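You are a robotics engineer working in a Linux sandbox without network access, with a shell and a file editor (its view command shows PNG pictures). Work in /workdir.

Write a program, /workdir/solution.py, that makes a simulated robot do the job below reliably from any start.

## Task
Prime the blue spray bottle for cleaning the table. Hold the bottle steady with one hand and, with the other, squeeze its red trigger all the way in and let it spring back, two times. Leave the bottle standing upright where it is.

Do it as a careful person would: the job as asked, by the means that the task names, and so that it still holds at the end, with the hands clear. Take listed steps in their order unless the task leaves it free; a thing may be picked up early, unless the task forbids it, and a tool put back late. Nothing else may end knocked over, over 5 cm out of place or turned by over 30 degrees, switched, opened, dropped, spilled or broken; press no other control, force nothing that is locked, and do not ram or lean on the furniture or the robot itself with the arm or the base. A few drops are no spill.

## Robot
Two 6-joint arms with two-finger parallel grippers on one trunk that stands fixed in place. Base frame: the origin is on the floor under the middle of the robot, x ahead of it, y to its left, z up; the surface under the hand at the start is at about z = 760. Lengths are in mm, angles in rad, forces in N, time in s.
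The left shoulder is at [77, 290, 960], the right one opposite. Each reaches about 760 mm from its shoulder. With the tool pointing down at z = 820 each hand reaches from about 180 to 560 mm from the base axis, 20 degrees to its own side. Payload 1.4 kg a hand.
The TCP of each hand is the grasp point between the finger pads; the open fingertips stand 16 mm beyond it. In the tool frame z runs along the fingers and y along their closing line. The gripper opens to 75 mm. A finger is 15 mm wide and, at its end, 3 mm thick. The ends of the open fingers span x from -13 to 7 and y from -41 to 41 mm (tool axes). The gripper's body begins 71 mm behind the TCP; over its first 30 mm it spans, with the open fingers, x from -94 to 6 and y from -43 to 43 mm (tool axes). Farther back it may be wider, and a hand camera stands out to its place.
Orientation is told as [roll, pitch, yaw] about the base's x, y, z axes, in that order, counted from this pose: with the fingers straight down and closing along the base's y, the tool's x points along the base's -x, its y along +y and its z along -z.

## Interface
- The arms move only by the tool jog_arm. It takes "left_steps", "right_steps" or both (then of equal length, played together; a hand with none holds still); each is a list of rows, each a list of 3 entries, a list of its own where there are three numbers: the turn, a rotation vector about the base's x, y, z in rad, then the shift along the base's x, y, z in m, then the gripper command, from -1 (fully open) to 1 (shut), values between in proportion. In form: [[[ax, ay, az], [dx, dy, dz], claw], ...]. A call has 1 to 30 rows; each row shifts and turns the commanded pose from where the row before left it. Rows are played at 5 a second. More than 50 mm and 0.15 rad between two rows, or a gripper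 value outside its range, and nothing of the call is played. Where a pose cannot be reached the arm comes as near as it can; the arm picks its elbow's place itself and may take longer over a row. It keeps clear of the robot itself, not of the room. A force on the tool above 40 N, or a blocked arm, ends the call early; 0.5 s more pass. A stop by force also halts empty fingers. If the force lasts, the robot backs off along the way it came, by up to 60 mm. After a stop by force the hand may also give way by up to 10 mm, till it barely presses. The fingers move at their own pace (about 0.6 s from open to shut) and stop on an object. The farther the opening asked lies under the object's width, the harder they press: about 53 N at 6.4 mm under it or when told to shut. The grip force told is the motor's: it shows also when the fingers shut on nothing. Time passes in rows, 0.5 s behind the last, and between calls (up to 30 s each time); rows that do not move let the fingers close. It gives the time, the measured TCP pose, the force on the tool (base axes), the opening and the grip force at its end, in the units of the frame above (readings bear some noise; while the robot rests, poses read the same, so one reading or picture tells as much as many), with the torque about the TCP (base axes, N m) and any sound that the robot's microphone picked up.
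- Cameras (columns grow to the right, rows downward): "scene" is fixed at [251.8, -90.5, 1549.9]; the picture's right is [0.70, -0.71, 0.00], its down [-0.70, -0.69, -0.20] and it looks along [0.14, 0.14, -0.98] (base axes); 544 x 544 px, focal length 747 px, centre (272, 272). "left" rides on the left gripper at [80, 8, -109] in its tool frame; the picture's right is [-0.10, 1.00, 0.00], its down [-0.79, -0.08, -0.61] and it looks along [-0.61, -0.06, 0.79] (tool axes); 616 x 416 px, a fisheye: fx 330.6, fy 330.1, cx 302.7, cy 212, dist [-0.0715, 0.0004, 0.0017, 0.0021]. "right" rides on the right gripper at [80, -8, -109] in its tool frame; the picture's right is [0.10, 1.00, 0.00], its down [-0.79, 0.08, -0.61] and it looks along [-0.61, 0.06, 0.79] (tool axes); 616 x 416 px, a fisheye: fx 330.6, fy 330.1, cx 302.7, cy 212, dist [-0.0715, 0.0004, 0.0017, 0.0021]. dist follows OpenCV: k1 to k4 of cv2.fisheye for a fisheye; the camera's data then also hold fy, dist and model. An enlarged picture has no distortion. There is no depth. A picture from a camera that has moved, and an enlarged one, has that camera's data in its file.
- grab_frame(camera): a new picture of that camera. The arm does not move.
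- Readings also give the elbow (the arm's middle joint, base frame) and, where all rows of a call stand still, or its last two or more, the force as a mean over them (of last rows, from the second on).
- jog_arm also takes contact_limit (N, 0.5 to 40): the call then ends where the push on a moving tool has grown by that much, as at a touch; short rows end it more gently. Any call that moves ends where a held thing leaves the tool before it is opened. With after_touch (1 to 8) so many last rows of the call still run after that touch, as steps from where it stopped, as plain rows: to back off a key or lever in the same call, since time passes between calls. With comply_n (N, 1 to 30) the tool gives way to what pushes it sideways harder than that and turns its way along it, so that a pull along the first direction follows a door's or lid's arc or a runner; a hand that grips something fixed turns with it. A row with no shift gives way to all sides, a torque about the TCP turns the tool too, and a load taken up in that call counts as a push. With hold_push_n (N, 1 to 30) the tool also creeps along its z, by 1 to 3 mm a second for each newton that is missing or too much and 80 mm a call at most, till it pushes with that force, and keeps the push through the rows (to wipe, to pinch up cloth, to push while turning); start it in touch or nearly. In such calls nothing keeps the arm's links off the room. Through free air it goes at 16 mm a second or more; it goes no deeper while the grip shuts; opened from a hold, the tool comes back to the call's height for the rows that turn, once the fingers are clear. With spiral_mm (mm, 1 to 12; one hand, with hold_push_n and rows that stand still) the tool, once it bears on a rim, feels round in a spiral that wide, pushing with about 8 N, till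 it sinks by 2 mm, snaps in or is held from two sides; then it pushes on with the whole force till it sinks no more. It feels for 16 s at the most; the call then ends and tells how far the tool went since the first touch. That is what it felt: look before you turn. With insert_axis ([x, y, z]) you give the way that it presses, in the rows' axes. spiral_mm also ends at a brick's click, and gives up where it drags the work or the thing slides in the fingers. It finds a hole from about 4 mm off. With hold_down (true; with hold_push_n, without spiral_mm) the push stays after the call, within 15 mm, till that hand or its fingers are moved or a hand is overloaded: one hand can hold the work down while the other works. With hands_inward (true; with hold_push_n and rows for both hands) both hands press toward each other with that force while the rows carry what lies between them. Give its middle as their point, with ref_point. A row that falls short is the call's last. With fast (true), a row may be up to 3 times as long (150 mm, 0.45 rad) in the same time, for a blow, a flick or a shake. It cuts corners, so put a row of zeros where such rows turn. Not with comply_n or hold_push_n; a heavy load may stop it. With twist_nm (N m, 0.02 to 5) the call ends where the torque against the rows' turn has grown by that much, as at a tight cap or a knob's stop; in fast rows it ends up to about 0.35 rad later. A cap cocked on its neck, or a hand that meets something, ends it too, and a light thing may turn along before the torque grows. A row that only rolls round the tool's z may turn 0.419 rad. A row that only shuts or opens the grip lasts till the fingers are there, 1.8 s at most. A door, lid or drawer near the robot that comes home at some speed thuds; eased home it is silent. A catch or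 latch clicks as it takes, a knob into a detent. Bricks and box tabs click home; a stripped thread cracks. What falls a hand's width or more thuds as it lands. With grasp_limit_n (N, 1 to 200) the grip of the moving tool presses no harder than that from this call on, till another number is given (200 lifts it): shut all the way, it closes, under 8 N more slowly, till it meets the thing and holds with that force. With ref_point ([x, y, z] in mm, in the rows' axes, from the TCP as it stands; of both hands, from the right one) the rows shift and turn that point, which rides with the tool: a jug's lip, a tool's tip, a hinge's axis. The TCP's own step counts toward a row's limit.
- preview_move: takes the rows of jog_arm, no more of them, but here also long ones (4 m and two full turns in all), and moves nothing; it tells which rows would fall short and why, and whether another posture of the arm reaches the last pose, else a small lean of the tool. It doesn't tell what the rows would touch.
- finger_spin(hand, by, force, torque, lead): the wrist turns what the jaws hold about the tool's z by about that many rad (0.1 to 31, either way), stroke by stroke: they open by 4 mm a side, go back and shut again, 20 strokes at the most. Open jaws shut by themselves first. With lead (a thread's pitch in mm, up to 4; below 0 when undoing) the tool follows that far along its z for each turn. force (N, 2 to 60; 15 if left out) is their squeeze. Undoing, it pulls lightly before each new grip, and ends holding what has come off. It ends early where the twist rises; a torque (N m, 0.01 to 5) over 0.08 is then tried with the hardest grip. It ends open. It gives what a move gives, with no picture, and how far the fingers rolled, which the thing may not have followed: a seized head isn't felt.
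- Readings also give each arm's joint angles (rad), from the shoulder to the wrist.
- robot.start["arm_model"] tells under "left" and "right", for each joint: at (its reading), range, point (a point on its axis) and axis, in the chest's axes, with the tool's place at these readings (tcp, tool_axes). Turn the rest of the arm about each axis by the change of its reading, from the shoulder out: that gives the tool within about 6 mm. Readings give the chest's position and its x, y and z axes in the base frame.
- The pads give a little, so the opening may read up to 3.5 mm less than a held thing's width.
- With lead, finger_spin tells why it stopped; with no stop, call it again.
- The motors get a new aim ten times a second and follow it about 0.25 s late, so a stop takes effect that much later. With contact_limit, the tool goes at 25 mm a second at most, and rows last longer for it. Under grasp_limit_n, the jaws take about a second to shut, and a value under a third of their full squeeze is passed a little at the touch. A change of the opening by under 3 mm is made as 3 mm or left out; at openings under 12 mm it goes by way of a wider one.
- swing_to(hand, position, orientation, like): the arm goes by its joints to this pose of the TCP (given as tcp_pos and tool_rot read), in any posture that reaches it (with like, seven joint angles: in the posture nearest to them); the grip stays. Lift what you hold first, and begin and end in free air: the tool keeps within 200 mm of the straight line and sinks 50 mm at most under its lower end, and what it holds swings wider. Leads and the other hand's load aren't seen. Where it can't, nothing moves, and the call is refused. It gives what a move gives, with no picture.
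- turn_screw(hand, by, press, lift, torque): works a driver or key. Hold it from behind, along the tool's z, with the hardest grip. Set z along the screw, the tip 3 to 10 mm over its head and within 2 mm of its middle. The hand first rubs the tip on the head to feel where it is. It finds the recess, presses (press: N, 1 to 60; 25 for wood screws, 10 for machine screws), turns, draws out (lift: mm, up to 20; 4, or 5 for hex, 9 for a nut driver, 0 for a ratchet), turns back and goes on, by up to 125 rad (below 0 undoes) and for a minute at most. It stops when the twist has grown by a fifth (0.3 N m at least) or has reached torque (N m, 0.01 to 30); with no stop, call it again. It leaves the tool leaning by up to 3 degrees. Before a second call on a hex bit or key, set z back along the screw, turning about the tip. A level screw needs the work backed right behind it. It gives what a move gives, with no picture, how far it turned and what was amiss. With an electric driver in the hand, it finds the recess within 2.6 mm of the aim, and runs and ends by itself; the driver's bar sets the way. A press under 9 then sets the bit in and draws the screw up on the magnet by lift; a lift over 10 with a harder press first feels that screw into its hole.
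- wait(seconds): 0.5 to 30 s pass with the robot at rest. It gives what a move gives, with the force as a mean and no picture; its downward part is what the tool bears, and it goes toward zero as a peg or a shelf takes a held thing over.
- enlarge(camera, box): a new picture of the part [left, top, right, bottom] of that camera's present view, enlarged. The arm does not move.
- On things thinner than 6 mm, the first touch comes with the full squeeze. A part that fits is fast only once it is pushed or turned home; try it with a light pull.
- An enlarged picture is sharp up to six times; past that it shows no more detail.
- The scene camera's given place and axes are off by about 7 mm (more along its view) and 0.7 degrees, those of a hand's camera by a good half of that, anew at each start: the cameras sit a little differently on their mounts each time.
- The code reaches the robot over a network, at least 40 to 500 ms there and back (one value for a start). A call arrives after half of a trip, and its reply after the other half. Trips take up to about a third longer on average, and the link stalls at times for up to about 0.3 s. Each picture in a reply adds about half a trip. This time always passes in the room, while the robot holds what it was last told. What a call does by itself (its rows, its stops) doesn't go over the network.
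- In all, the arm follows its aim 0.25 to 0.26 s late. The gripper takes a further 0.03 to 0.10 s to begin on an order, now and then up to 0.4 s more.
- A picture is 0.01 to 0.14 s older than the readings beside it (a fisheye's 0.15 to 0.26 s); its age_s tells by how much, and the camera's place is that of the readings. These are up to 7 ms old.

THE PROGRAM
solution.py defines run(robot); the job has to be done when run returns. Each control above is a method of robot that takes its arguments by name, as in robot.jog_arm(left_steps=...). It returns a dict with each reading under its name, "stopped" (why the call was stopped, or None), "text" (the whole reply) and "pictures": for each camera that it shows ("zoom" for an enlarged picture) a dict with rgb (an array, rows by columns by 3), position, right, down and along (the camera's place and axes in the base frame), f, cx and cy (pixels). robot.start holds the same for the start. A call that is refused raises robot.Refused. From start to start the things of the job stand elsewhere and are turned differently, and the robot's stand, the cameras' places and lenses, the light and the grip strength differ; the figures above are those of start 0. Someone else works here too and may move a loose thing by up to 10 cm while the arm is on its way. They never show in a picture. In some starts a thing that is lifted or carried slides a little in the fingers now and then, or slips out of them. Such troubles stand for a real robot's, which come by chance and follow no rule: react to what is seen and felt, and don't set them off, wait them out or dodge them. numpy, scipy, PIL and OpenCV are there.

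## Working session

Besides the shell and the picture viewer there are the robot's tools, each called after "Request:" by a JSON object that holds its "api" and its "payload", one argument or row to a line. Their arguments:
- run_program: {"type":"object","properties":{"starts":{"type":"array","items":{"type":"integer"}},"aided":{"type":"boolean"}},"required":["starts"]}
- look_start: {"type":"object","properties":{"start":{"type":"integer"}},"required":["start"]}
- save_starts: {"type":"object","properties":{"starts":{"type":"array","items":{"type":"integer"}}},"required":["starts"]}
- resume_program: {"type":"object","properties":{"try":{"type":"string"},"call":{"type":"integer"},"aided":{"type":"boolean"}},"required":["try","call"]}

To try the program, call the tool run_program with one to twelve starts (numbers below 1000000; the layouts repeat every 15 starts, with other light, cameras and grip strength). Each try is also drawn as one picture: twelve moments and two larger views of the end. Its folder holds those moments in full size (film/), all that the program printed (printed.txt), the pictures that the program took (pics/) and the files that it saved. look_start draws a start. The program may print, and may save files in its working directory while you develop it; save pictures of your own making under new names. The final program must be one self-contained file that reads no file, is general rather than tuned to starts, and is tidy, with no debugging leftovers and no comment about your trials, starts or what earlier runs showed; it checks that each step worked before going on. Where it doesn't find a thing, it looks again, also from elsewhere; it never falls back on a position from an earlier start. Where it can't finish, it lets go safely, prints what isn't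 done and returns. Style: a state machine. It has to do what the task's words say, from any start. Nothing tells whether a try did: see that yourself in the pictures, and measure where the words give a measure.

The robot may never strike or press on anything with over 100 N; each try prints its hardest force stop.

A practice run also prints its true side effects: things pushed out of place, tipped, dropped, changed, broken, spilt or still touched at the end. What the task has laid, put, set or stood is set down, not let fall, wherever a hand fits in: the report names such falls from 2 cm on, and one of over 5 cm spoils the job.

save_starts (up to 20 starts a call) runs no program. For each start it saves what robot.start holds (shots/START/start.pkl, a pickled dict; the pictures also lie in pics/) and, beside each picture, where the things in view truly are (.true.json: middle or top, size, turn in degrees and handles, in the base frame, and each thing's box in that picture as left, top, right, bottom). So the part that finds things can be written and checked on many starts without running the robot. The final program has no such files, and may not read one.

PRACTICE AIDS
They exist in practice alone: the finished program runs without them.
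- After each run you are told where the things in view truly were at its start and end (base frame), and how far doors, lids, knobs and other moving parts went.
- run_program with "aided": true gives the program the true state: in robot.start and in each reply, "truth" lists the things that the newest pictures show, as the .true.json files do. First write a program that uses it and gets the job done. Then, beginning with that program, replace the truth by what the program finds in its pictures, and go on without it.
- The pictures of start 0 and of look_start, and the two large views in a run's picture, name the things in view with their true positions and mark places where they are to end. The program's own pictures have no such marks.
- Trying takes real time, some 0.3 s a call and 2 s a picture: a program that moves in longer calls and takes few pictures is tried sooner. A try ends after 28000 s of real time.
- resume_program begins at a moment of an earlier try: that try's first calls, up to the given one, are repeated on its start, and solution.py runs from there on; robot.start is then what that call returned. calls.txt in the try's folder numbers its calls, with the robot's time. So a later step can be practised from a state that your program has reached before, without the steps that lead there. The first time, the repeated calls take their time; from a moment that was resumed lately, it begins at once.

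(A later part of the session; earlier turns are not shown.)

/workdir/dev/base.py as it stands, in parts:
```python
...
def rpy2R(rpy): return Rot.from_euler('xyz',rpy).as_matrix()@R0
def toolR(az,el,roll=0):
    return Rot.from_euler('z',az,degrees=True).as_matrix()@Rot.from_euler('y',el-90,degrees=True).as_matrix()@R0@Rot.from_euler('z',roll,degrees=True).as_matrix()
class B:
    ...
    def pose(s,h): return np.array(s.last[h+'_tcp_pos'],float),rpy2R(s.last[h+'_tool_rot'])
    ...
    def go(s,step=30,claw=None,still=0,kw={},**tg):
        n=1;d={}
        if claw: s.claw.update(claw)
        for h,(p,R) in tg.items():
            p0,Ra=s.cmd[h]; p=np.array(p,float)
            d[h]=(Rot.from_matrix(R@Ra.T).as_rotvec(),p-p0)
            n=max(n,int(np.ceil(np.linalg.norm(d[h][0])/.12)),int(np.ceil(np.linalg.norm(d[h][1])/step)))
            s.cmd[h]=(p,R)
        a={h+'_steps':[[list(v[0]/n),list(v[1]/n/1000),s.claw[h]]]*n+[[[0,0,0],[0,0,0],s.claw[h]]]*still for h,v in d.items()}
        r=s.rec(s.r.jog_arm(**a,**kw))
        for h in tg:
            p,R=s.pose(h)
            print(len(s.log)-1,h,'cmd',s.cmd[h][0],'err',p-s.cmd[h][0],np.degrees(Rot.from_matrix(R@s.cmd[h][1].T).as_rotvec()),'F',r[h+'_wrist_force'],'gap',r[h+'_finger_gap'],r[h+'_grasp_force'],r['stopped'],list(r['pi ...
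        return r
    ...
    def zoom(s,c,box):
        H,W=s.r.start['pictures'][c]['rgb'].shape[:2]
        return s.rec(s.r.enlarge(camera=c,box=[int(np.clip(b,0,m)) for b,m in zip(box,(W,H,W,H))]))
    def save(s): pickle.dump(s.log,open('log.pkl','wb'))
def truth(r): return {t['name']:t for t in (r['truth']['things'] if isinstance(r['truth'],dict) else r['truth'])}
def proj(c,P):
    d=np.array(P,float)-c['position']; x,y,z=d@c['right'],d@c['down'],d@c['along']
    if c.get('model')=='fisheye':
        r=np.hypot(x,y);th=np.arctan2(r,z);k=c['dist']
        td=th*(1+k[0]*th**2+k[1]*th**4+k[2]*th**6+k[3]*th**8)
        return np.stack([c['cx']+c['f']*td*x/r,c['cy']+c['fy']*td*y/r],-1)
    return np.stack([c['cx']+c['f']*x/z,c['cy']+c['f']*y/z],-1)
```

View /workdir/m0.png

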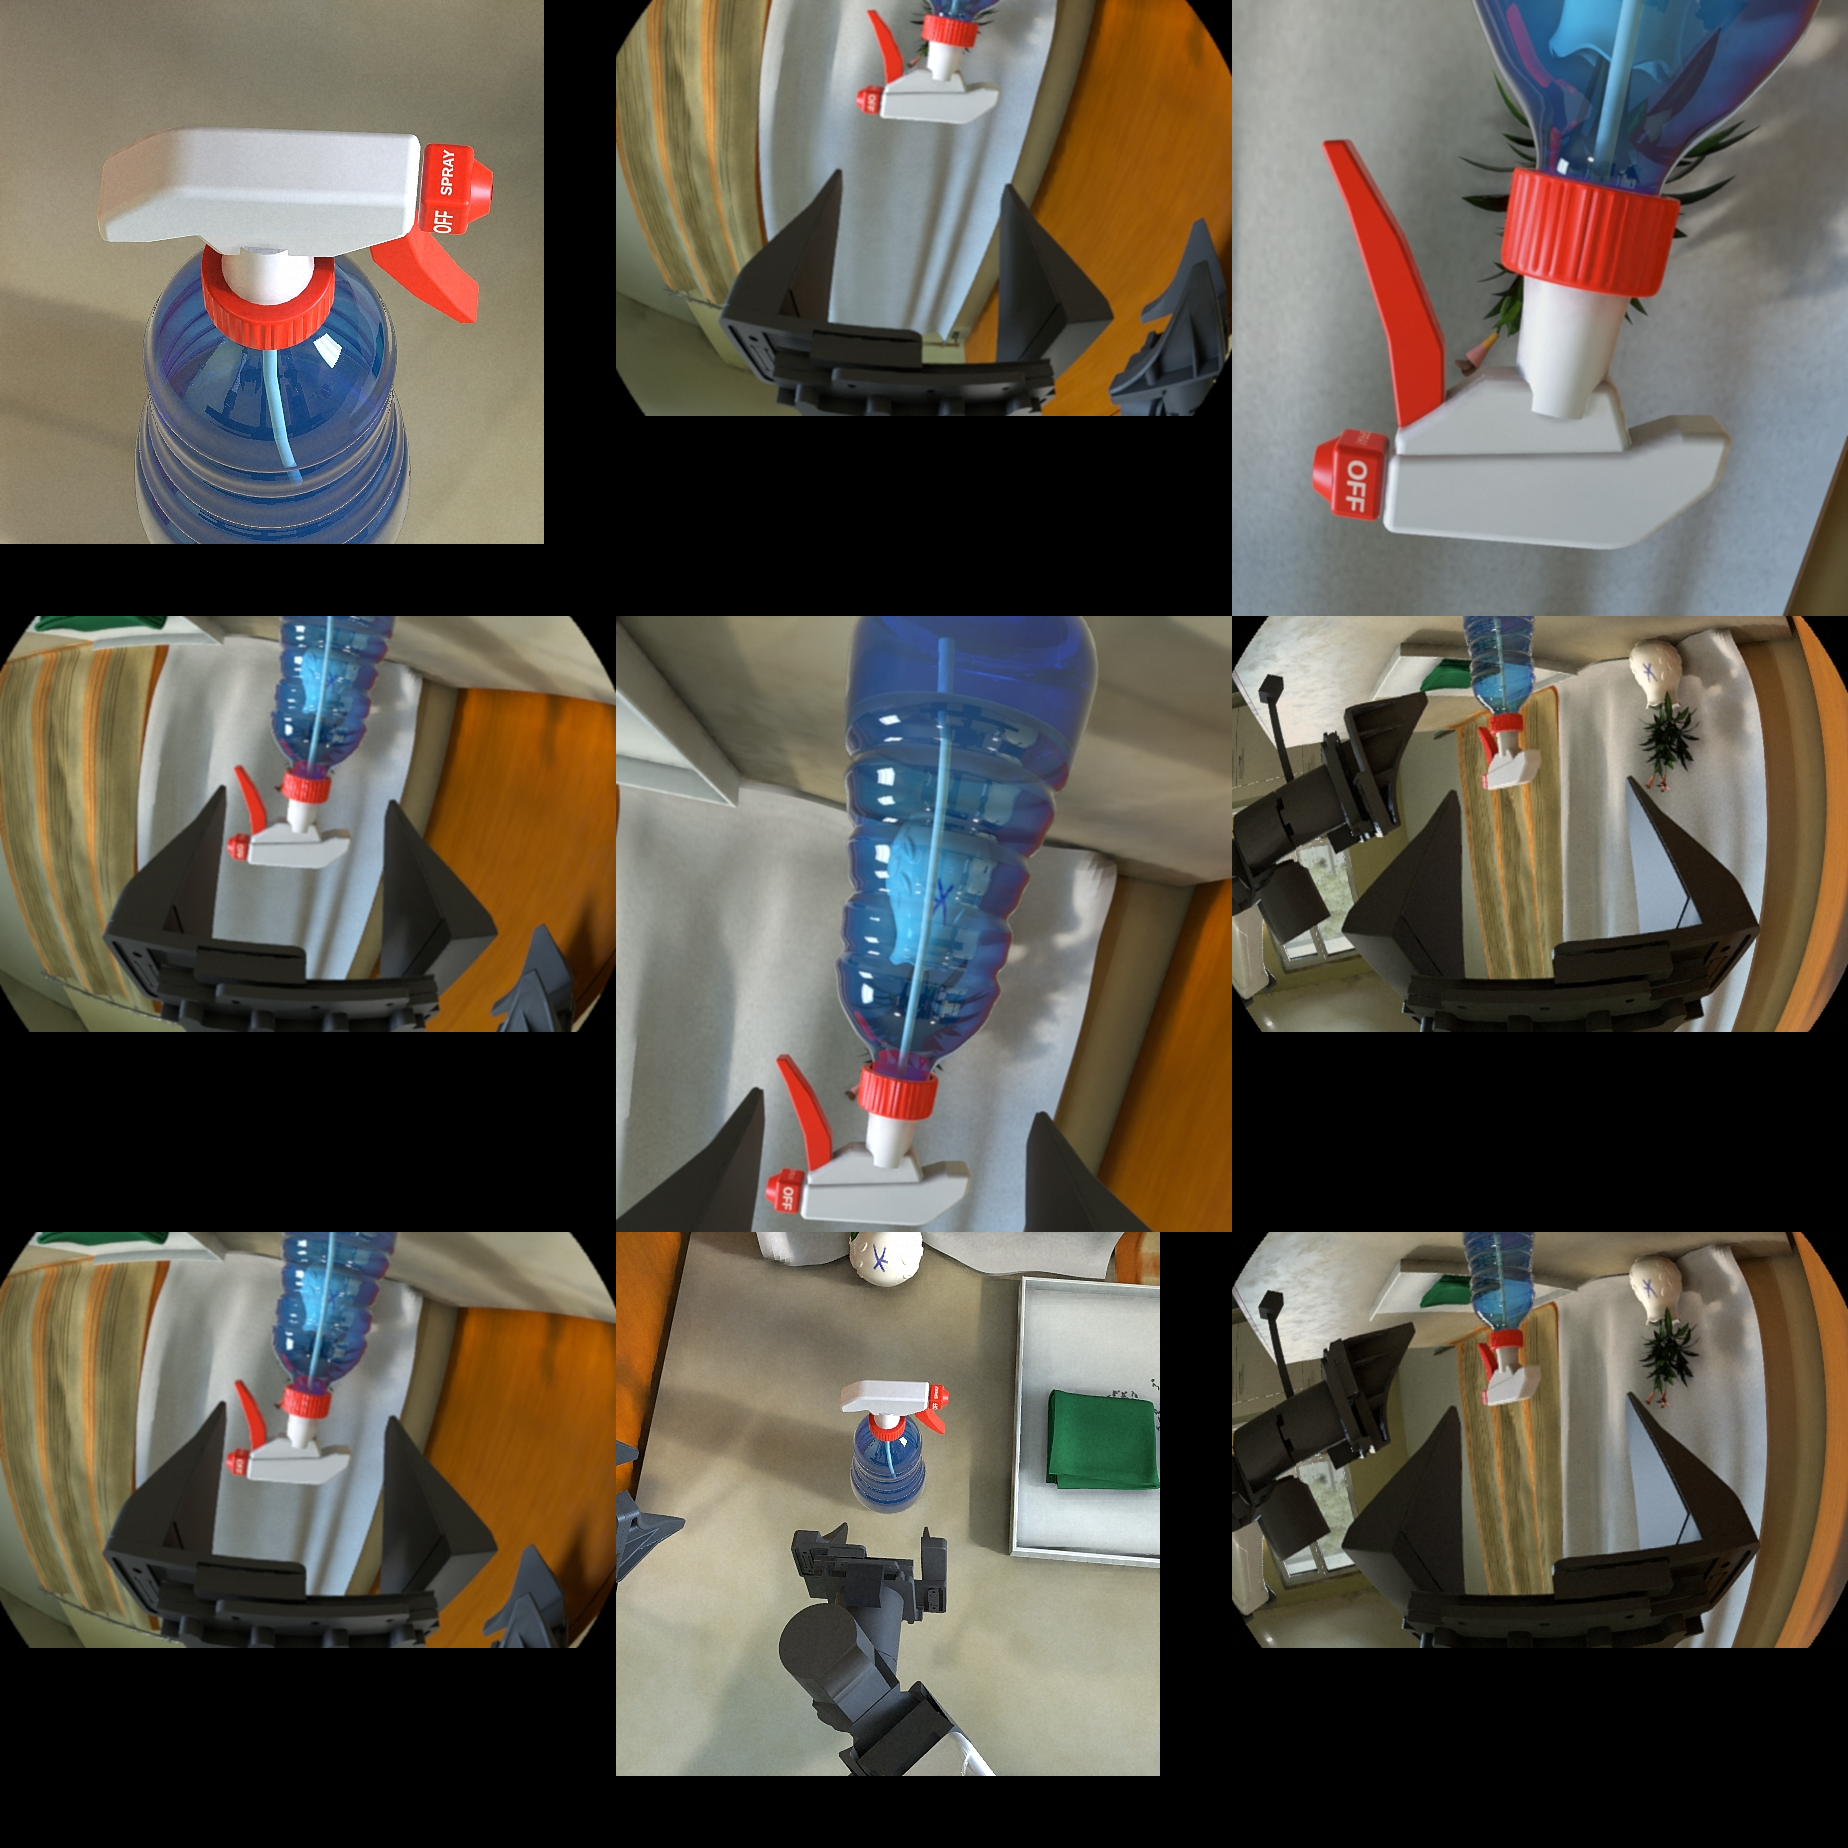

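View /workdir/runs/003_start9/film.png

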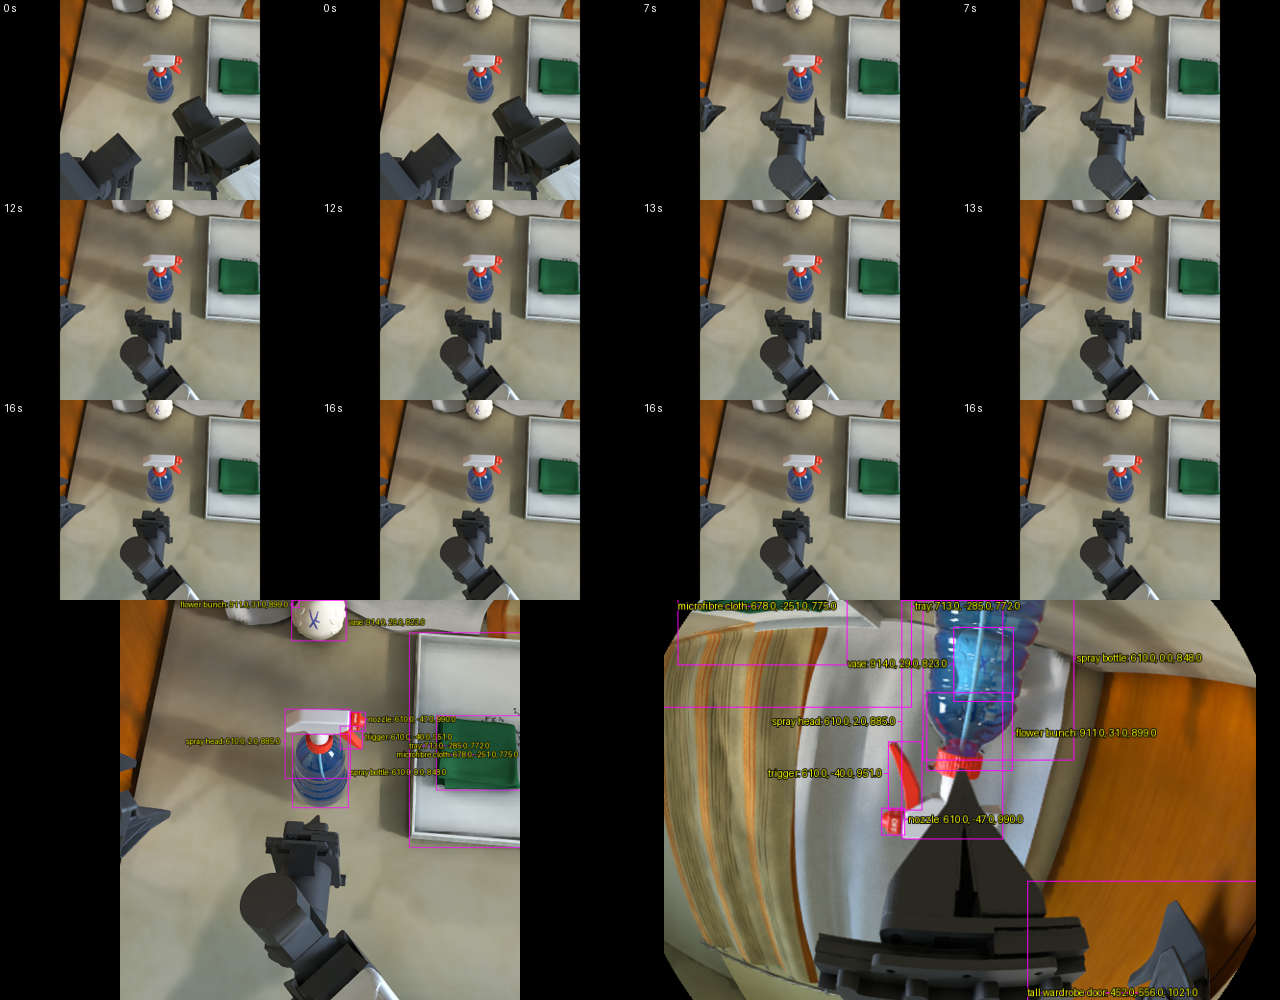

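```bash
cd /workdir/dev; cat > rect.py <<'EOF'
from base import *
import cv2
def rect(c,O,U,V,ur,vr,s=4,grid=10):
    us=np.arange(ur[0],ur[1],1/s);vs=np.arange(vr[1],vr[0],-1/s)
    P=np.array(O)+us[None,:,None]*np.array(U)+vs[:,None,None]*np.array(V)
    m=proj(c,P).astype(np.float32)-0.5
    im=cv2.remap(c['rgb'],m[...,0],m[...,1],cv2.INTER_CUBIC)
    g=im.copy()
    for u in range(int(np.ceil(ur[0]/grid))*grid,int(ur[1]),grid):
        x=int((u-ur[0])*s);cv2.line(g,(x,0),(x,im.shape[0]),(255,255,0),1)
    for v in range(int(np.ceil(vr[0]/grid))*grid,int(vr[1]),grid):
        y=int((vr[1]-v)*s);cv2.line(g,(0,y),(im.shape[1],y),(255,255,0),1)
    im=cv2.addWeighted(im,.75,g,.25,0)
    for u in range(int(np.ceil(ur[0]/grid/2))*grid*2,int(ur[1]),grid*2): cv2.putText(im,str(u),(int((u-ur[0])*s)-8,12),0,.4,(0,255,0))
    for v in range(int(np.ceil(vr[0]/grid))*grid,int(vr[1]),grid): cv2.putText(im,str(v),(0,int((vr[1]-v)*s)+4),0,.4,(0,255,0))
    return im
if __name__=='__main__':
    L=pickle.load(open('../runs/003_start9/log.pkl','rb'))
    for i in (5,6,8,9):
        print(i,list(L[i]['pictures']),[(t['name'],t.get('box')) for t in truth(L[i]).values()] if L[i].get('truth') else None)
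    a=rect(L[6]['pictures']['zoom'],[610,0,0],[0,-1,0],[0,0,1],(-70,70),(750,1020))
    b=rect(L[9]['pictures']['zoom'],[610,0,0],[0,-1,0],[0,0,1],(-70,70),(750,1020))
    cv2.imwrite('../m0.png',np.hstack([a,b])[...,::-1])
EOF
python3 rect.py
```

```text
5 ['right'] [('spray bottle', None), ('trigger', None), ('spray head', None), ('nozzle', None), ('tall wardrobe door', None), ('microfibre cloth', None), ('tray', None), ('flower bunch', None)]
6 ['zoom'] [('spray bottle', None), ('trigger', None), ('spray head', None), ('nozzle', None), ('tall wardrobe door', None), ('microfibre cloth', None), ('tray', None), ('flower bunch', None)]
8 ['right'] [('spray bottle', None), ('trigger', None), ('spray head', None), ('nozzle', None), ('microfibre cloth', None), ('tall wardrobe door', None), ('tray', None), ('flower bunch', None), ('vase', None)]
9 ['zoom'] [('spray bottle', None), ('trigger', None), ('spray head', None), ('nozzle', None), ('microfibre cloth', None), ('tall wardrobe door', None), ('tray', None), ('flower bunch', None), ('vase', None)]
```

View /workdir/m0.png

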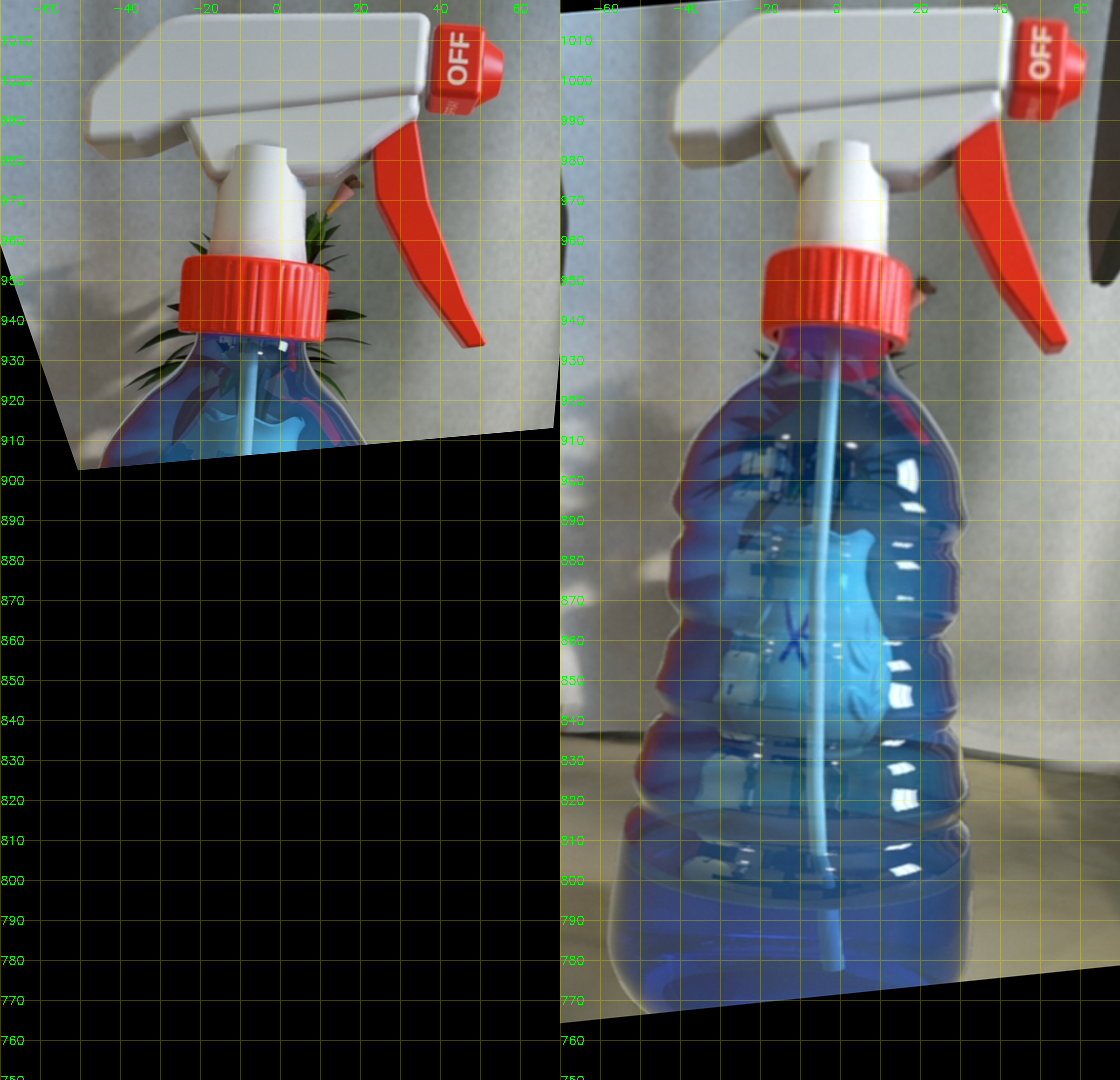

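```bash
cd /workdir; cat dev/base.py > solution.py; cat >> solution.py <<'EOF'
def run(robot):
    b=B(robot); sc=robot.start['pictures']['scene']
    b.go(left=([260,250,1000],toolR(0,60)),right=([380,-60,1000],toolR(0,45)))
    def shot():
        p,R=b.pose('right'); u=proj(sc,p-R[:,2]*85-R[:,0]*10)
        b.zoom('scene',[u[0]-190,u[1]-190,u[0]+190,u[1]+190])
    for roll in (0,90,-90):
        b.go(right=([590,-20,1130],toolR(0,0,roll)),still=3) if roll!=0 else (b.go(right=([480,-20,1130],toolR(0,0,roll))),b.go(right=([590,-20,1130],toolR(0,0,roll)),still=3))
        shot()
        if roll==90: b.go(right=([590,-20,1130],toolR(0,0,0)))
    b.go(right=([590,-20,1130],toolR(0,0,0)))
    b.go(right=([520,0,1080],toolR(90,0,0)),still=3); shot()
    b.save()
EOF
```

```text
(no output)
```

Request:
{"api": "run_program", "payload": {
  "starts": [9]
}}

```text
start 9: the program ran to its end; ended at 28 s after 12 calls; force stops 0; side effects: none; picture: runs/004_start9/film.png
truly, at the start (base frame, mm): spray bottle middle [610.0, 0.0, 848.0], turned 90.0 degrees; trigger middle [610.0, -40.0, 951.0], turned to -0.0 degrees (shut 0.0, open 22.0); nozzle middle [610.0, -47.0, 990.0], turned to 0.0 degrees (shut 0.0, open 90.0); spray head middle [610.0, 2.0, 885.0], turned 90.0 degrees; microfibre cloth middle [678.0, -251.0, 775.0], its own corners [[622.0, -188.0, 768.0], [619.0, -197.0, 774.0], [611.0, -199.0, 780.0], [627.0, -187.0, 785.0]], 28% lying open
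truly, at the end (base frame, mm): spray bottle middle [610.0, 0.0, 848.0], turned 90.0 degrees; trigger middle [610.0, -40.0, 951.0], turned to -0.0 degrees (shut 0.0, open 22.0); nozzle middle [610.0, -47.0, 990.0], turned to 0.0 degrees (shut 0.0, open 90.0); spray head middle [610.0, 2.0, 885.0], turned 90.0 degrees; tall wardrobe door middle [452.0, 556.0, 1021.0], turned to 0.0 degrees (shut 0.0, open 100.0); flower bunch middle [911.0, 31.0, 899.0], turned -90.0 degrees; microfibre cloth middle [678.0, -251.0, 775.0], its own corners [[622.0, -188.0, 768.0], [619.0, -197.0, 774.0], [611.0, -199.0, 780.0], [627.0, -187.0, 785.0]], 28% lying open
truly, parts that move: trigger turns from 0 (shut) to 22 (open) degrees: -0 at the start, -0 to -0 on the way, -0 at the end; nozzle turns from 0 (shut) to 90 (open) degrees: 0 at the start, 0 to 0 on the way, 0 at the end; tall wardrobe door turns from 0 (shut) to 100 (open) degrees: 0 at the start, 0 to 0 on the way, 0 at the end
1 left cmd [ 260.  250. 1000.] err [-0.4 -0.7  1.9] [0.2  0.03 0.06] F [1.1, -1.8, 1.9] gap 75.0 0.0 None []
1 right cmd [ 380.  -60. 1000.] err [-0.2  1.3 -1.8] [ 0.21  0.71 -0.09] F [4.0, 4.7, 1.8] gap 75.0 0.1 None []
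2 right cmd [ 480.  -20. 1130.] err [ 0.3 -0.2  5. ] [ 0.31 -0.24  0.23] F [-1.5, -1.4, 2.3] gap 75.0 0.0 None []
3 right cmd [ 590.  -20. 1130.] err [-1.7 -1.3  4.3] [ 0.3  -0.54 -0.4 ] F [-4.8, -3.5, -1.3] gap 75.0 0.1 None []
5 right cmd [ 590.  -20. 1130.] err [ 0.7  1.5 -1. ] [-0.4   0.22 -0.07] F [1.7, 2.4, -0.4] gap 75.0 0.0 None []
7 right cmd [ 590.  -20. 1130.] err [-1.1 -2.3  4.7] [ 0.74 -0.51  0.29] F [-4.2, -4.0, -2.1] gap 75.0 0.0 None []
8 right cmd [ 590.  -20. 1130.] err [-0.8 -0.9  8.5] [ 0.74 -0.58  0.01] F [0.8, -0.3, 2.1] gap 75.0 0.1 None []
10 right cmd [ 590.  -20. 1130.] err [ 1.9  2.9 -7.4] [-0.87  0.63 -0.06] F [6.1, 4.5, 3.3] gap 75.0 0.2 None []
11 right cmd [ 520.    0. 1080.] err [-2.   1.2  4.4] [ 0.11 -0.37 -0.04] F [-2.6, -2.2, 0.5] gap 75.0 0.0 None []
```

```bash
cd /workdir/dev; cat > r2.py <<'EOF'
from rect import *
L=pickle.load(open('../runs/004_start9/log.pkl','rb'))
ims=[]
for i,(ax,off) in zip((4,6,9,12),((1,-40),(0,0),(0,0),(1,-40))):
    r=L[i-1];p=np.array(r['right_tcp_pos']);R=rpy2R(r['right_tool_rot'])
    O=p+R[:,0]*off
    ims.append(rect(L[i]['pictures']['zoom'],O,R[:,2],R[:,ax],(-240,40),(-110,110),s=3))
cv2.imwrite('../m0.png',np.vstack([np.hstack(ims[:2]),np.hstack(ims[2:])])[...,::-1])
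EOF
python3 r2.py
```

```text
(no output)
```

View /workdir/m0.png

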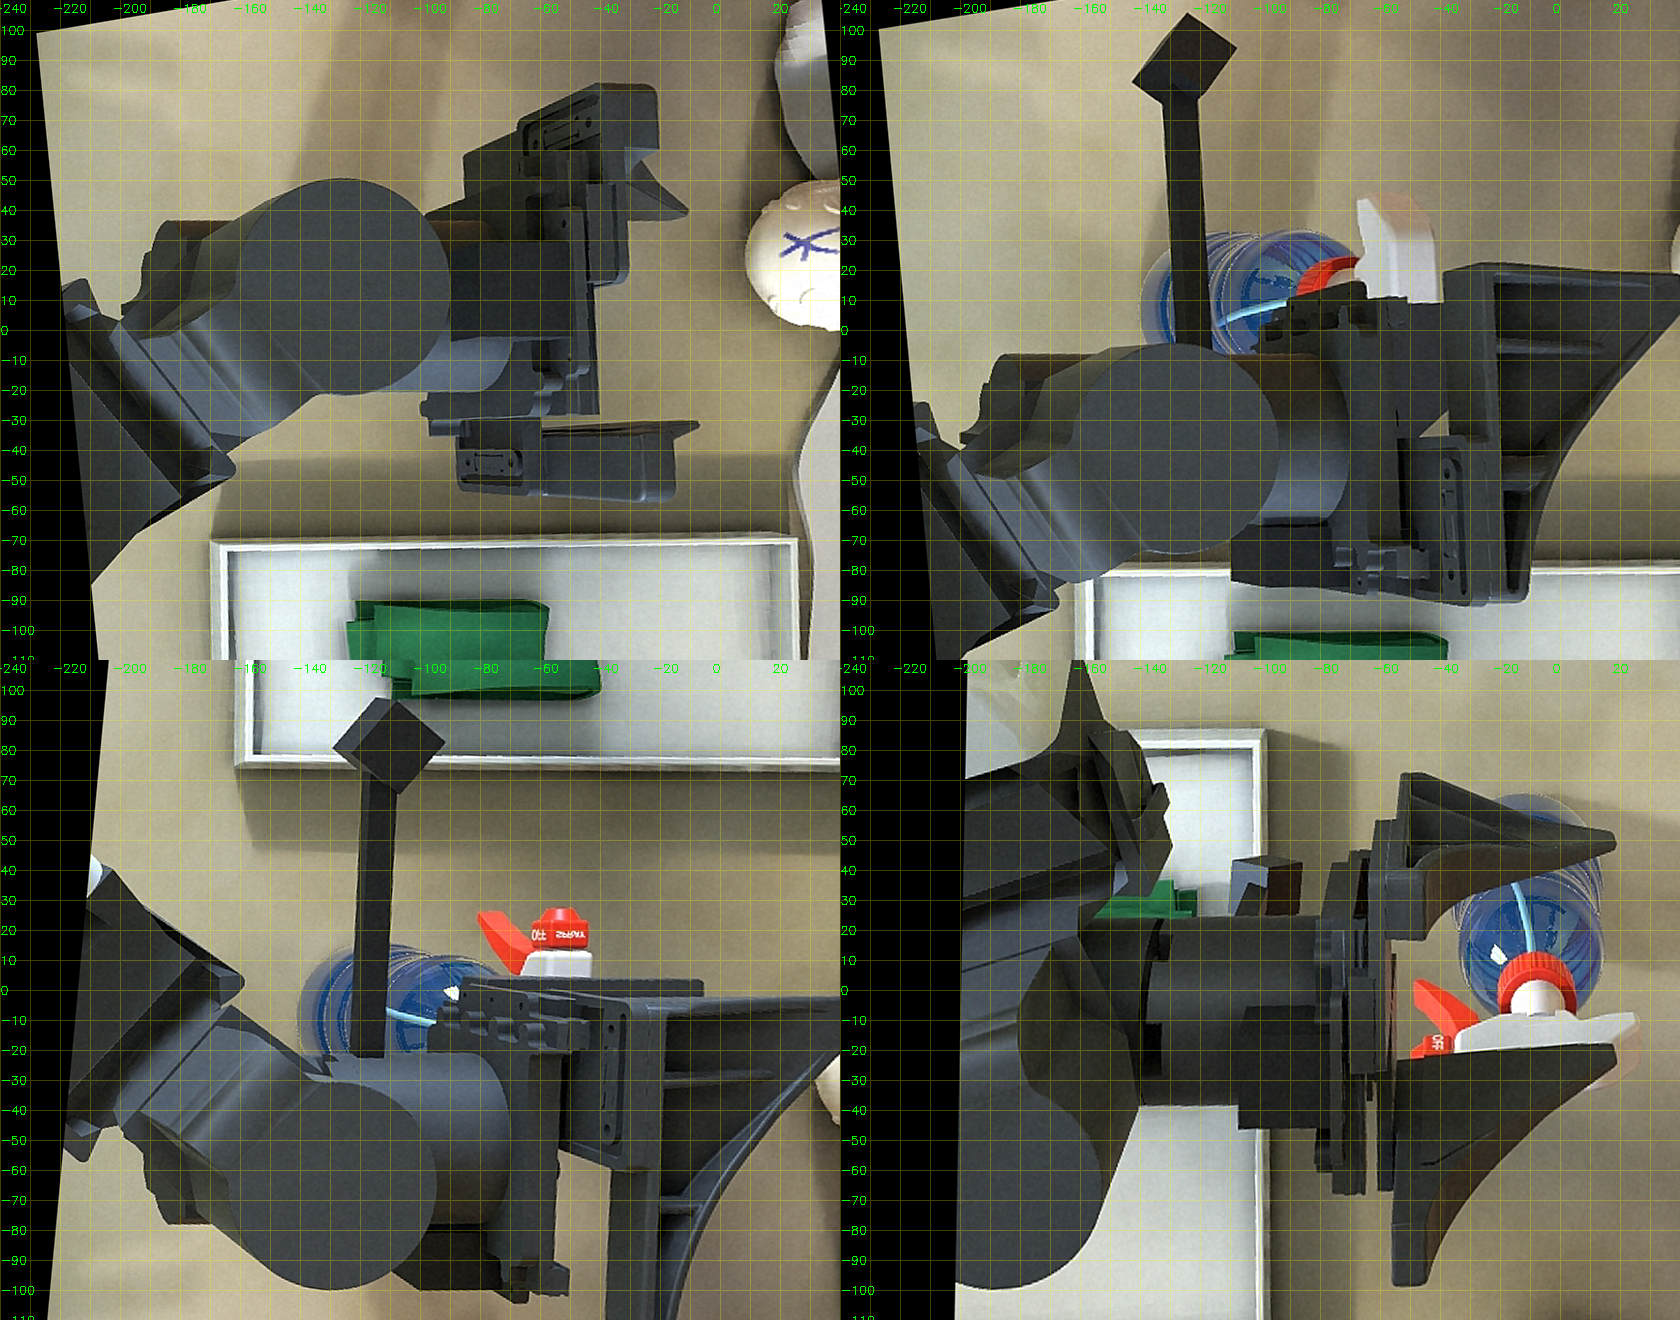

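```bash
cd /workdir/dev; cat > geom.py <<'EOF'
from kin import *
from scipy.spatial import cKDTree
PZ=np.array([-62,-48,-42,-30,-15,0,16.]);PX=np.array([-92,-92,-75,-52,-30,-14,0.])
def box(lo,hi,d=3):
    g=np.meshgrid(*[np.linspace(a,b,max(2,int((b-a)/d)+1)) for a,b in zip(lo,hi)],indexing='ij');P=np.stack(g,-1)
    m=np.zeros(P.shape[:3],bool);m[[0,-1]]=1;m[:,[0,-1]]=1;m[:,:,[0,-1]]=1
    return P[m]
def finger(g,s,d=2.5):
    P=[]
    for z in np.arange(16,-62,-d):
        x0=np.interp(z,PZ,PX);t=min(24,3+(16-z)*.31)
        b=box([x0,g/2,z],[6,g/2+t,z+.01],d);b=b[b[:,2]==z]
        k=(b[:,0]<np.interp(z+d,PZ,PX)+.1)|(b[:,0]>5.9)|(b[:,1]<g/2+.1)|(b[:,1]>g/2+t-.1)
        P.append(b[k])
    P=np.vstack(P);P[:,1]*=s;return P
def cyl(a,b,r,d=6):
    a=np.array(a,float);b=np.array(b,float);L=np.linalg.norm(b-a);w=(b-a)/L
    u=np.cross(w,[.3,.5,.8]);u/=np.linalg.norm(u);v=np.cross(w,u)
    t=np.linspace(0,2*np.pi,int(2*np.pi*r/d)+2)
    return (a+np.linspace(0,L,int(L/d)+2)[:,None,None]*w+r*(np.cos(t)[:,None]*u+np.sin(t)[:,None]*v)).reshape(-1,3)
def body(g,side):
    return np.vstack([box([-92,-g/2-24,-71],[6,g/2+24,-60],5),box([-94,-43,-101],[6,43,-71],5),cyl([-44,0,-101],[-44,0,-200],32),cyl([-15,0,-115],[75,8*side,-115],8),box([70,8*side-13,-133],[103,8*side+13,-100],6)])
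def hand(g,side=1): return np.vstack([finger(g,1),finger(g,-1),body(g,side)])
def prism(poly,hw,d=2):
    poly=np.array(poly,float);P=[]
    from matplotlib.path import Path
def prism(poly,hw,d=2):
    import cv2
    poly=np.array(poly,np.float32);lo=poly.min(0);hi=poly.max(0);P=[]
    for u in np.arange(lo[0],hi[0]+.1,d):
        for z in np.arange(lo[1],hi[1]+.1,d):
            s=cv2.pointPolygonTest(poly,(float(u),float(z)),True)
            if s>=0: P+=[(w,-u,z) for w in (np.linspace(-hw,hw,9) if s<d else (-hw,hw))]
    return np.array(P)
HEAD=np.vstack([prism([(-42.5,967),(-33,967),(-18,975),(38.5,980),(38.5,1001),(-18,1001),(-41,980)],11),prism([(-11,962),(19,962),(38,977),(-18,976)],9),prism([(39,980),(52,980),(56,990),(52,1000),(39,1000)],10)])
TRIG=prism([(36,976),(40,954),(47,937),(54,921),(50,920),(36,939),(26,958),(26,968)],7)
NECK=np.vstack([cyl([0,0,922],[0,0,941],18,2),cyl([0,0,941],[0,0,965],12,2)])
EOF
cat > opt.py <<'EOF'
from geom import *
from scipy.optimize import differential_evolution
np.set_printoptions(precision=1,suppress=True,linewidth=200)
Hh=hand(66);Th=cKDTree(Hh);So=hand(75);So_near=So[::3];To=cKDTree(So)
def holder(az,el,roll,short):
    R=toolR(az,el,roll); d=np.array([np.cos(np.radians(az)),np.sin(np.radians(az)),0])
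    c=np.array([0,0,888.])            # contact on the lower edge
    return c-R[:,0]*6-R[:,2]*short,R
def squeezer(az,el,roll,short,z):
    R=toolR(az,el,roll)
    c=np.array([0,0,z])+R[:,1]*21     # back finger's lower edge, 3 mm off the collar
    return c-R[:,0]*6-R[:,2]*short-R[:,1]*37.5,R
def score(v,azh,verbose=False):
    ph,Rh=holder(azh,v[0],v[1],9);ps,Rs=squeezer(v[2],v[3],v[4],v[5],v[6])
    W=So_near@Rs.T+ps
    hh=Th.query((W-ph)@Rh,distance_upper_bound=40)[0].min()
    sh=To.query((HEAD[::2]-ps)@Rs,distance_upper_bound=40)[0].min()
    st=To.query((TRIG[::2]-ps)@Rs,distance_upper_bound=40)[0].min()
    hb=Th.query((np.vstack([HEAD[::3],TRIG[::3]])-ph)@Rh,distance_upper_bound=40)[0].min()
    t=(TRIG-ps)@Rs; ok=(t[:,2]<11)&(t[:,0]<6)
    lever=977-TRIG[ok][:,2].min() if ok.any() else 0
    inside=37.5+t[ok][:,1].min() if ok.any() else 0
    r=[hh,sh*1.5,st*2.5,hb,inside*2.5,(lever-27)*2+8]
    if verbose: print(azh,v,np.array(r))
    return -min(min(r),40)
for azh in (-30,-45,-60,-75,-90,60,90,110):
    r=differential_evolution(score,[(0,25),(-8,8),(-20,20),(0,55),(-25,25),(0,11),(923,945)],args=(azh,),popsize=8,maxiter=30,seed=1,polish=False,tol=0)
    score(r.x,azh,True)
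EOF
time python3 opt.py
```

```text
-30 [  0.2  -5.4   0.9  43.9 -18.    8.8 934. ] [ 1.4  1.2 22.6 20.4 22.4 20. ]
-45 [  5.1  -1.   -2.5  42.4   6.8   9.9 940.7] [ 1.4  1.2 10.1 10.7 18.6 32. ]
-60 [  2.1   2.   -4.   32.4   5.6   6.9 944.7] [ 1.3  1.4 15.5 11.5 23.9 28. ]
-75 [  0.9   1.9  19.7   7.1  23.4  10.7 927.5] [ 6.   7.5 10.6 16.  10.5 68. ]
-90 [  0.2   7.8  18.8   3.5   3.2  10.8 940. ] [14.4 12.9 18.1 15.2 20.3 32. ]
60 [  3.2   4.3 -16.9  10.2 -12.1   9.8 924.2] [ 1.   2.5 12.3  5.2 18.7 28. ]
90 [  0.7  -6.4  -8.6  25.8 -19.8   6.1 941.1] [ 1.4  1.1 22.6 12.6 22.6  8. ]
110 [  0.5  -7.9 -13.1   3.7 -24.3   9.1 935. ] [ 8.8  8.6 17.4 13.9  9.4  8. ]
real	2m44.743s
user	2m44.570s
sys	0m0.205s
```

Request:
{"api": "save_starts", "payload": {
  "starts": [15,16,17,18,19,20,21,22,23,24,25,26,27,28,29]
}}

```text
shots/15: start.pkl, pics/000_scene.true.json, pics/000_right.true.json, pics/000_left.true.json
shots/16: start.pkl, pics/000_scene.true.json, pics/000_right.true.json, pics/000_left.true.json
shots/17: start.pkl, pics/000_scene.true.json, pics/000_right.true.json, pics/000_left.true.json
shots/18: start.pkl, pics/000_scene.true.json, pics/000_right.true.json, pics/000_left.true.json
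shots/19: start.pkl, pics/000_scene.true.json, pics/000_right.true.json, pics/000_left.true.json
shots/20: start.pkl, pics/000_scene.true.json, pics/000_right.true.json, pics/000_left.true.json
shots/21: start.pkl, pics/000_scene.true.json, pics/000_right.true.json, pics/000_left.true.json
shots/22: start.pkl, pics/000_scene.true.json, pics/000_right.true.json, pics/000_left.true.json
shots/23: start.pkl, pics/000_scene.true.json, pics/000_right.true.json, pics/000_left.true.json
shots/24: start.pkl, pics/000_scene.true.json, pics/000_right.true.json, pics/000_left.true.json
shots/25: start.pkl, pics/000_scene.true.json, pics/000_right.true.json, pics/000_left.true.json
shots/26: start.pkl, pics/000_scene.true.json, pics/000_right.true.json, pics/000_left.true.json
shots/27: start.pkl, pics/000_scene.true.json, pics/000_right.true.json, pics/000_left.true.json
shots/28: start.pkl, pics/000_scene.true.json, pics/000_right.true.json, pics/000_left.true.json
shots/29: start.pkl, pics/000_scene.true.json, pics/000_right.true.json, pics/000_left.true.json
```

```bash
cd /workdir/dev; cat > r3.py <<'EOF'
from rect import *
ims=[]
for i in range(12):
    s=pickle.load(open(f'../shots/{i}/start.pkl','rb'))
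    for h in ('left','right'):
        p=np.array(s[h+'_tcp_pos']);R=rpy2R(s[h+'_tool_rot']);c=s['pictures'][h]
        if i<4: print(i,h,(c['position']-p)@R,c['along']@R,c['f'],c['cx'],c['cy'],c['dist'],c['rgb'].shape)
        ims.append(rect(c,p+R[:,0]*6,R[:,1],R[:,2],(-70,70),(-50,30),s=3))
cv2.imwrite('../m0.png',np.vstack([np.hstack(ims[k*4:k*4+4]) for k in range(4)])[...,::-1])
EOF
python3 r3.py
```

```text
0 left [  80.31    7.68 -109.5 ] [-0.61 -0.06  0.79] 330.6 302.7 212.0 [-0.07  0.    0.    0.  ] (416, 616, 3)
0 right [  79.79   -7.81 -109.96] [-0.61  0.06  0.79] 330.6 302.7 212.0 [-0.07  0.    0.    0.  ] (416, 616, 3)
1 left [  79.76    7.43 -109.6 ] [-0.61 -0.06  0.79] 330.6 302.7 212.0 [-0.07  0.    0.    0.  ] (416, 616, 3)
1 right [  80.65   -7.89 -110.5 ] [-0.61  0.06  0.79] 330.6 302.7 212.0 [-0.07  0.    0.    0.  ] (416, 616, 3)
2 left [  79.96    7.86 -109.56] [-0.61 -0.06  0.79] 330.6 302.7 212.0 [-0.07  0.    0.    0.  ] (416, 616, 3)
2 right [  80.1    -7.63 -110.17] [-0.61  0.06  0.79] 330.6 302.7 212.0 [-0.07  0.    0.    0.  ] (416, 616, 3)
3 left [  80.25    7.8  -109.31] [-0.61 -0.06  0.79] 330.6 302.7 212.0 [-0.07  0.    0.    0.  ] (416, 616, 3)
3 right [  80.16   -8.03 -110.38] [-0.61  0.06  0.79] 330.6 302.7 212.0 [-0.07  0.    0.    0.  ] (416, 616, 3)
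```

View /workdir/m0.png

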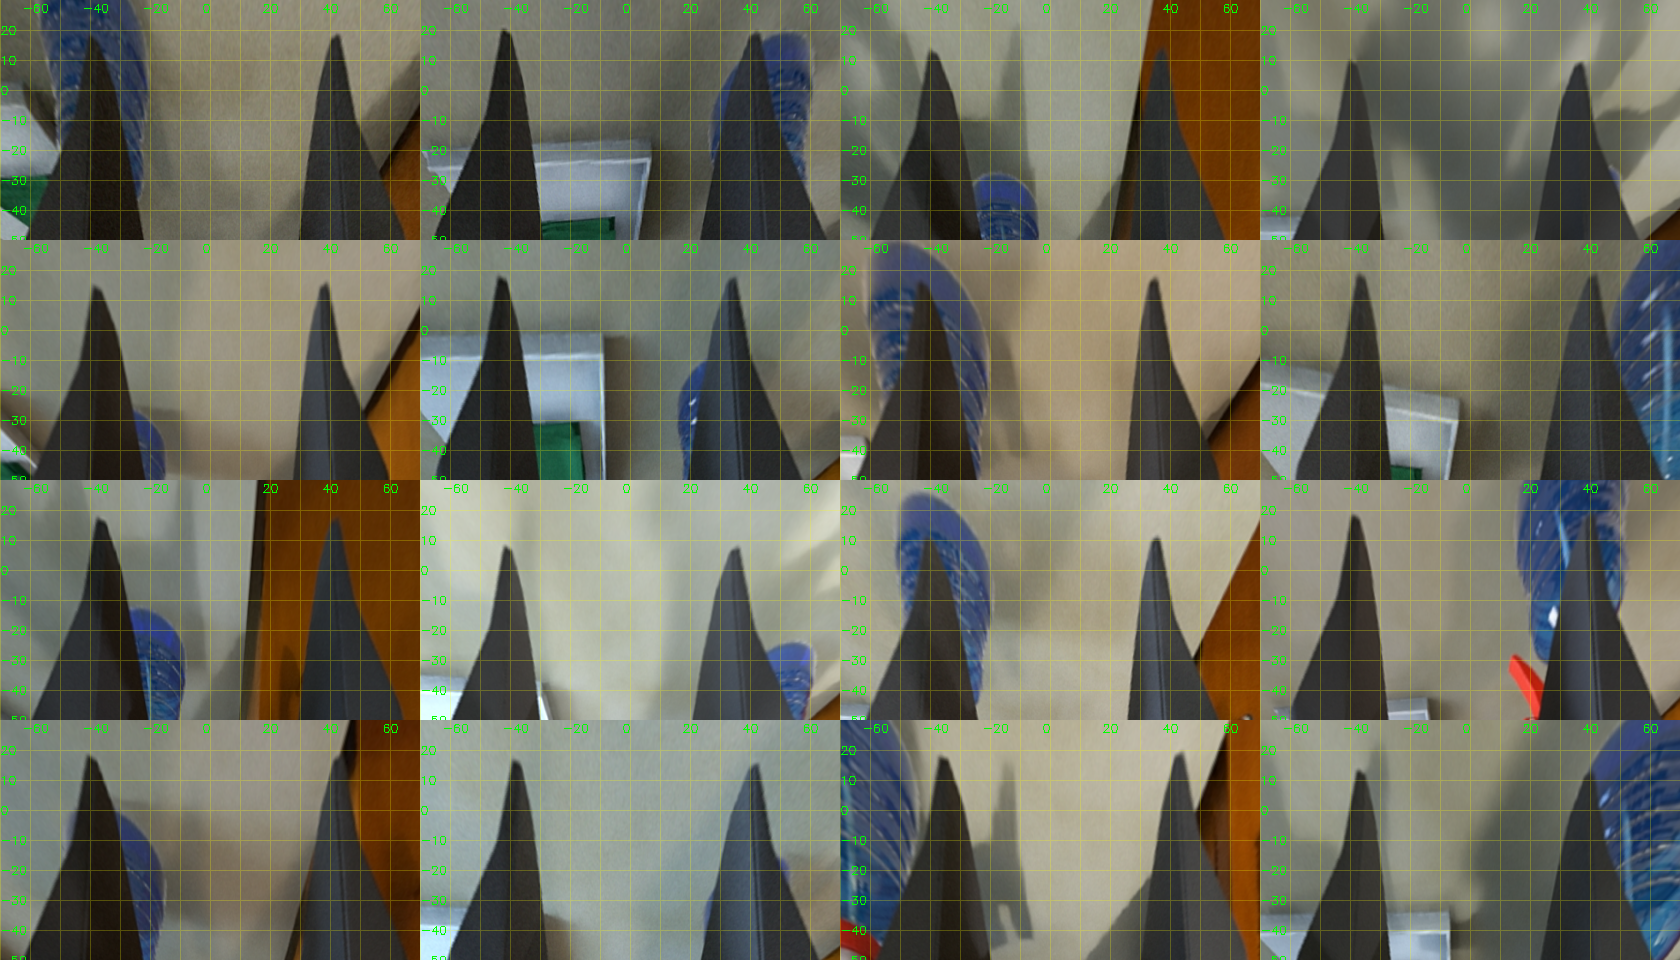

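```bash
cd /workdir/dev; cat > fing.py <<'EOF'
from base import *
import cv2
from scipy.ndimage import map_coordinates
from scipy.optimize import minimize
ZO=np.array([16,0,-12,-30,-46.]);ZI=np.array([16,8,0,-10,-20,-30,-38.])
def outline(sh):
    t=sh[:5];x=sh[5:12];zt=sh[12]
    C=[]
    for s in(1,-1):
        z=np.linspace(-44,14,30);C.append(np.c_[np.full(30,6.),s*(37.5+np.interp(-z,-ZO,t)),z])
        z=np.linspace(14,-36,26);C.append(np.c_[np.interp(-z,-ZI,x),np.full(26,s*37.5),z])
        C.append(np.c_[np.full(6,6.),s*np.linspace(38,39.5,6),np.full(6,zt)])
    return C
def prep(s,h):
    p=np.array(s[h+'_tcp_pos']);R=rpy2R(s[h+'_tool_rot']);c=dict(s['pictures'][h])
    c['position']=np.array([80,8 if h=='left' else -8,-109.5])
    for k in('right','down','along'): c[k]=c[k]@R
    c['L']=np.log(cv2.GaussianBlur(c['rgb'].astype(np.float32),(0,0),1.0)+15)
    return c
def score(c,C,offs,w=1.5):
    P=np.vstack(C);N=[]
    for k in C:
        t=np.gradient(proj(c,k),axis=0);t/=np.linalg.norm(t,axis=1)[:,None];N.append(t[:,::-1]*[1,-1])
    N=np.vstack(N);u=proj(c,P[None]-offs[:,None]).astype(np.float32)-.5
    g=lambda v:cv2.remap(c['L'],v[...,0].astype(np.float32),v[...,1].astype(np.float32),cv2.INTER_LINEAR)
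    d=np.linalg.norm(g(u+w*N)-g(u-w*N),axis=-1)
    return np.tanh(d/.9).mean(1)
def grid(r,st): a=np.arange(-r,r+.01,st);return np.stack(np.meshgrid(a,a,a),-1).reshape(-1,3)
def cal(c,C):
    o=np.zeros(3)
    for r,st,w in((12,1,2.5),(1.5,.25,1.5)):
        G=o+grid(r,st);sc=score(c,C,G,w);o=G[sc.argmax()]
    return o,sc.max()
if __name__=='__main__':
    cs=[prep(pickle.load(open(f'../shots/{i}/start.pkl','rb')),h) for i in range(30) for h in('left','right')]
    sh=np.array([2.5,4.5,7,15,22, 0,-6,-14,-25,-37,-52,-66, 16.])
    for it in range(4):
        r=[cal(c,outline(sh)) for c in cs];O=np.array([a for a,b in r]);m=np.median(O,0)
        print(sh,m,O.std(0),np.percentile([b for a,b in r],[0,10,50]))
        if it==3: break
        O=O-O.mean(0)
        f=lambda v:-np.mean([score(c,outline(v),o[None],2)[0] for c,o in zip(cs[::2]+cs[1::6],list(O[::2])+list(O[1::6]))])
        for k in list(range(13))*2:
            cand=[sh+np.eye(13)[k]*d*(1 if 5<=k<12 else .3) for d in(-4,-2,-1,0,1,2,4)];sh=min(cand,key=f)
    ims=[]
    for k in np.argsort([b for a,b in r])[:6]:
        im=cs[k]['rgb'].copy();print(k,r[k])
        for u in proj(cs[k],np.vstack(outline(sh))-r[k][0]): cv2.circle(im,(int(u[0]),int(u[1])),1,(0,255,0),-1)
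        ims.append(im[130:330,60:560])
    cv2.imwrite('../m0.png',np.vstack([np.hstack(ims[:3]),np.hstack(ims[3:])])[...,::-1])
EOF
time python3 fing.py
```

```text
[  2.5   4.5   7.   15.   22.    0.   -6.  -14.  -25.  -37.  -52.  -66.   16. ] [ 0.12 -0.62  1.38] [3.55 2.77 3.41] [0.48 0.55 0.63]
[  2.2   5.1   7.   14.7  21.4  -5.  -11.  -18.  -24.  -29.  -44.  -74.   13.6] [ 0.25 -0.62 -0.38] [3.61 2.78 3.47] [0.57 0.66 0.73]
[  1.9   5.1   7.   14.7  21.4  -4.  -11.  -18.  -25.  -30.  -36.  -74.   13.9] [ 0.25 -0.62 -0.25] [3.55 2.77 3.38] [0.59 0.69 0.76]
[  1.9   5.1   7.   14.7  21.4  -4.  -11.  -18.  -24.  -31.  -35.  -66.   13.9] [ 0.25 -0.75 -0.25] [3.58 2.77 3.45] [0.59 0.69 0.76]
56 (array([ 3.75,  1.75, -3.5 ]), np.float32(0.58945274))
2 (array([ 0.75,  0.5 , -0.75]), np.float32(0.6043044))
14 (array([-1. , -4.5, -2. ]), np.float32(0.6430595))
7 (array([ 0.25, -2.  , -4.75]), np.float32(0.6593547))
30 (array([ 0.5 , -2.5 , -4.75]), np.float32(0.6596525))
6 (array([ 0.25,  3.75, -1.75]), np.float32(0.684403))
real	2m49.919s
user	2m1.882s
sys	0m57.810s
```

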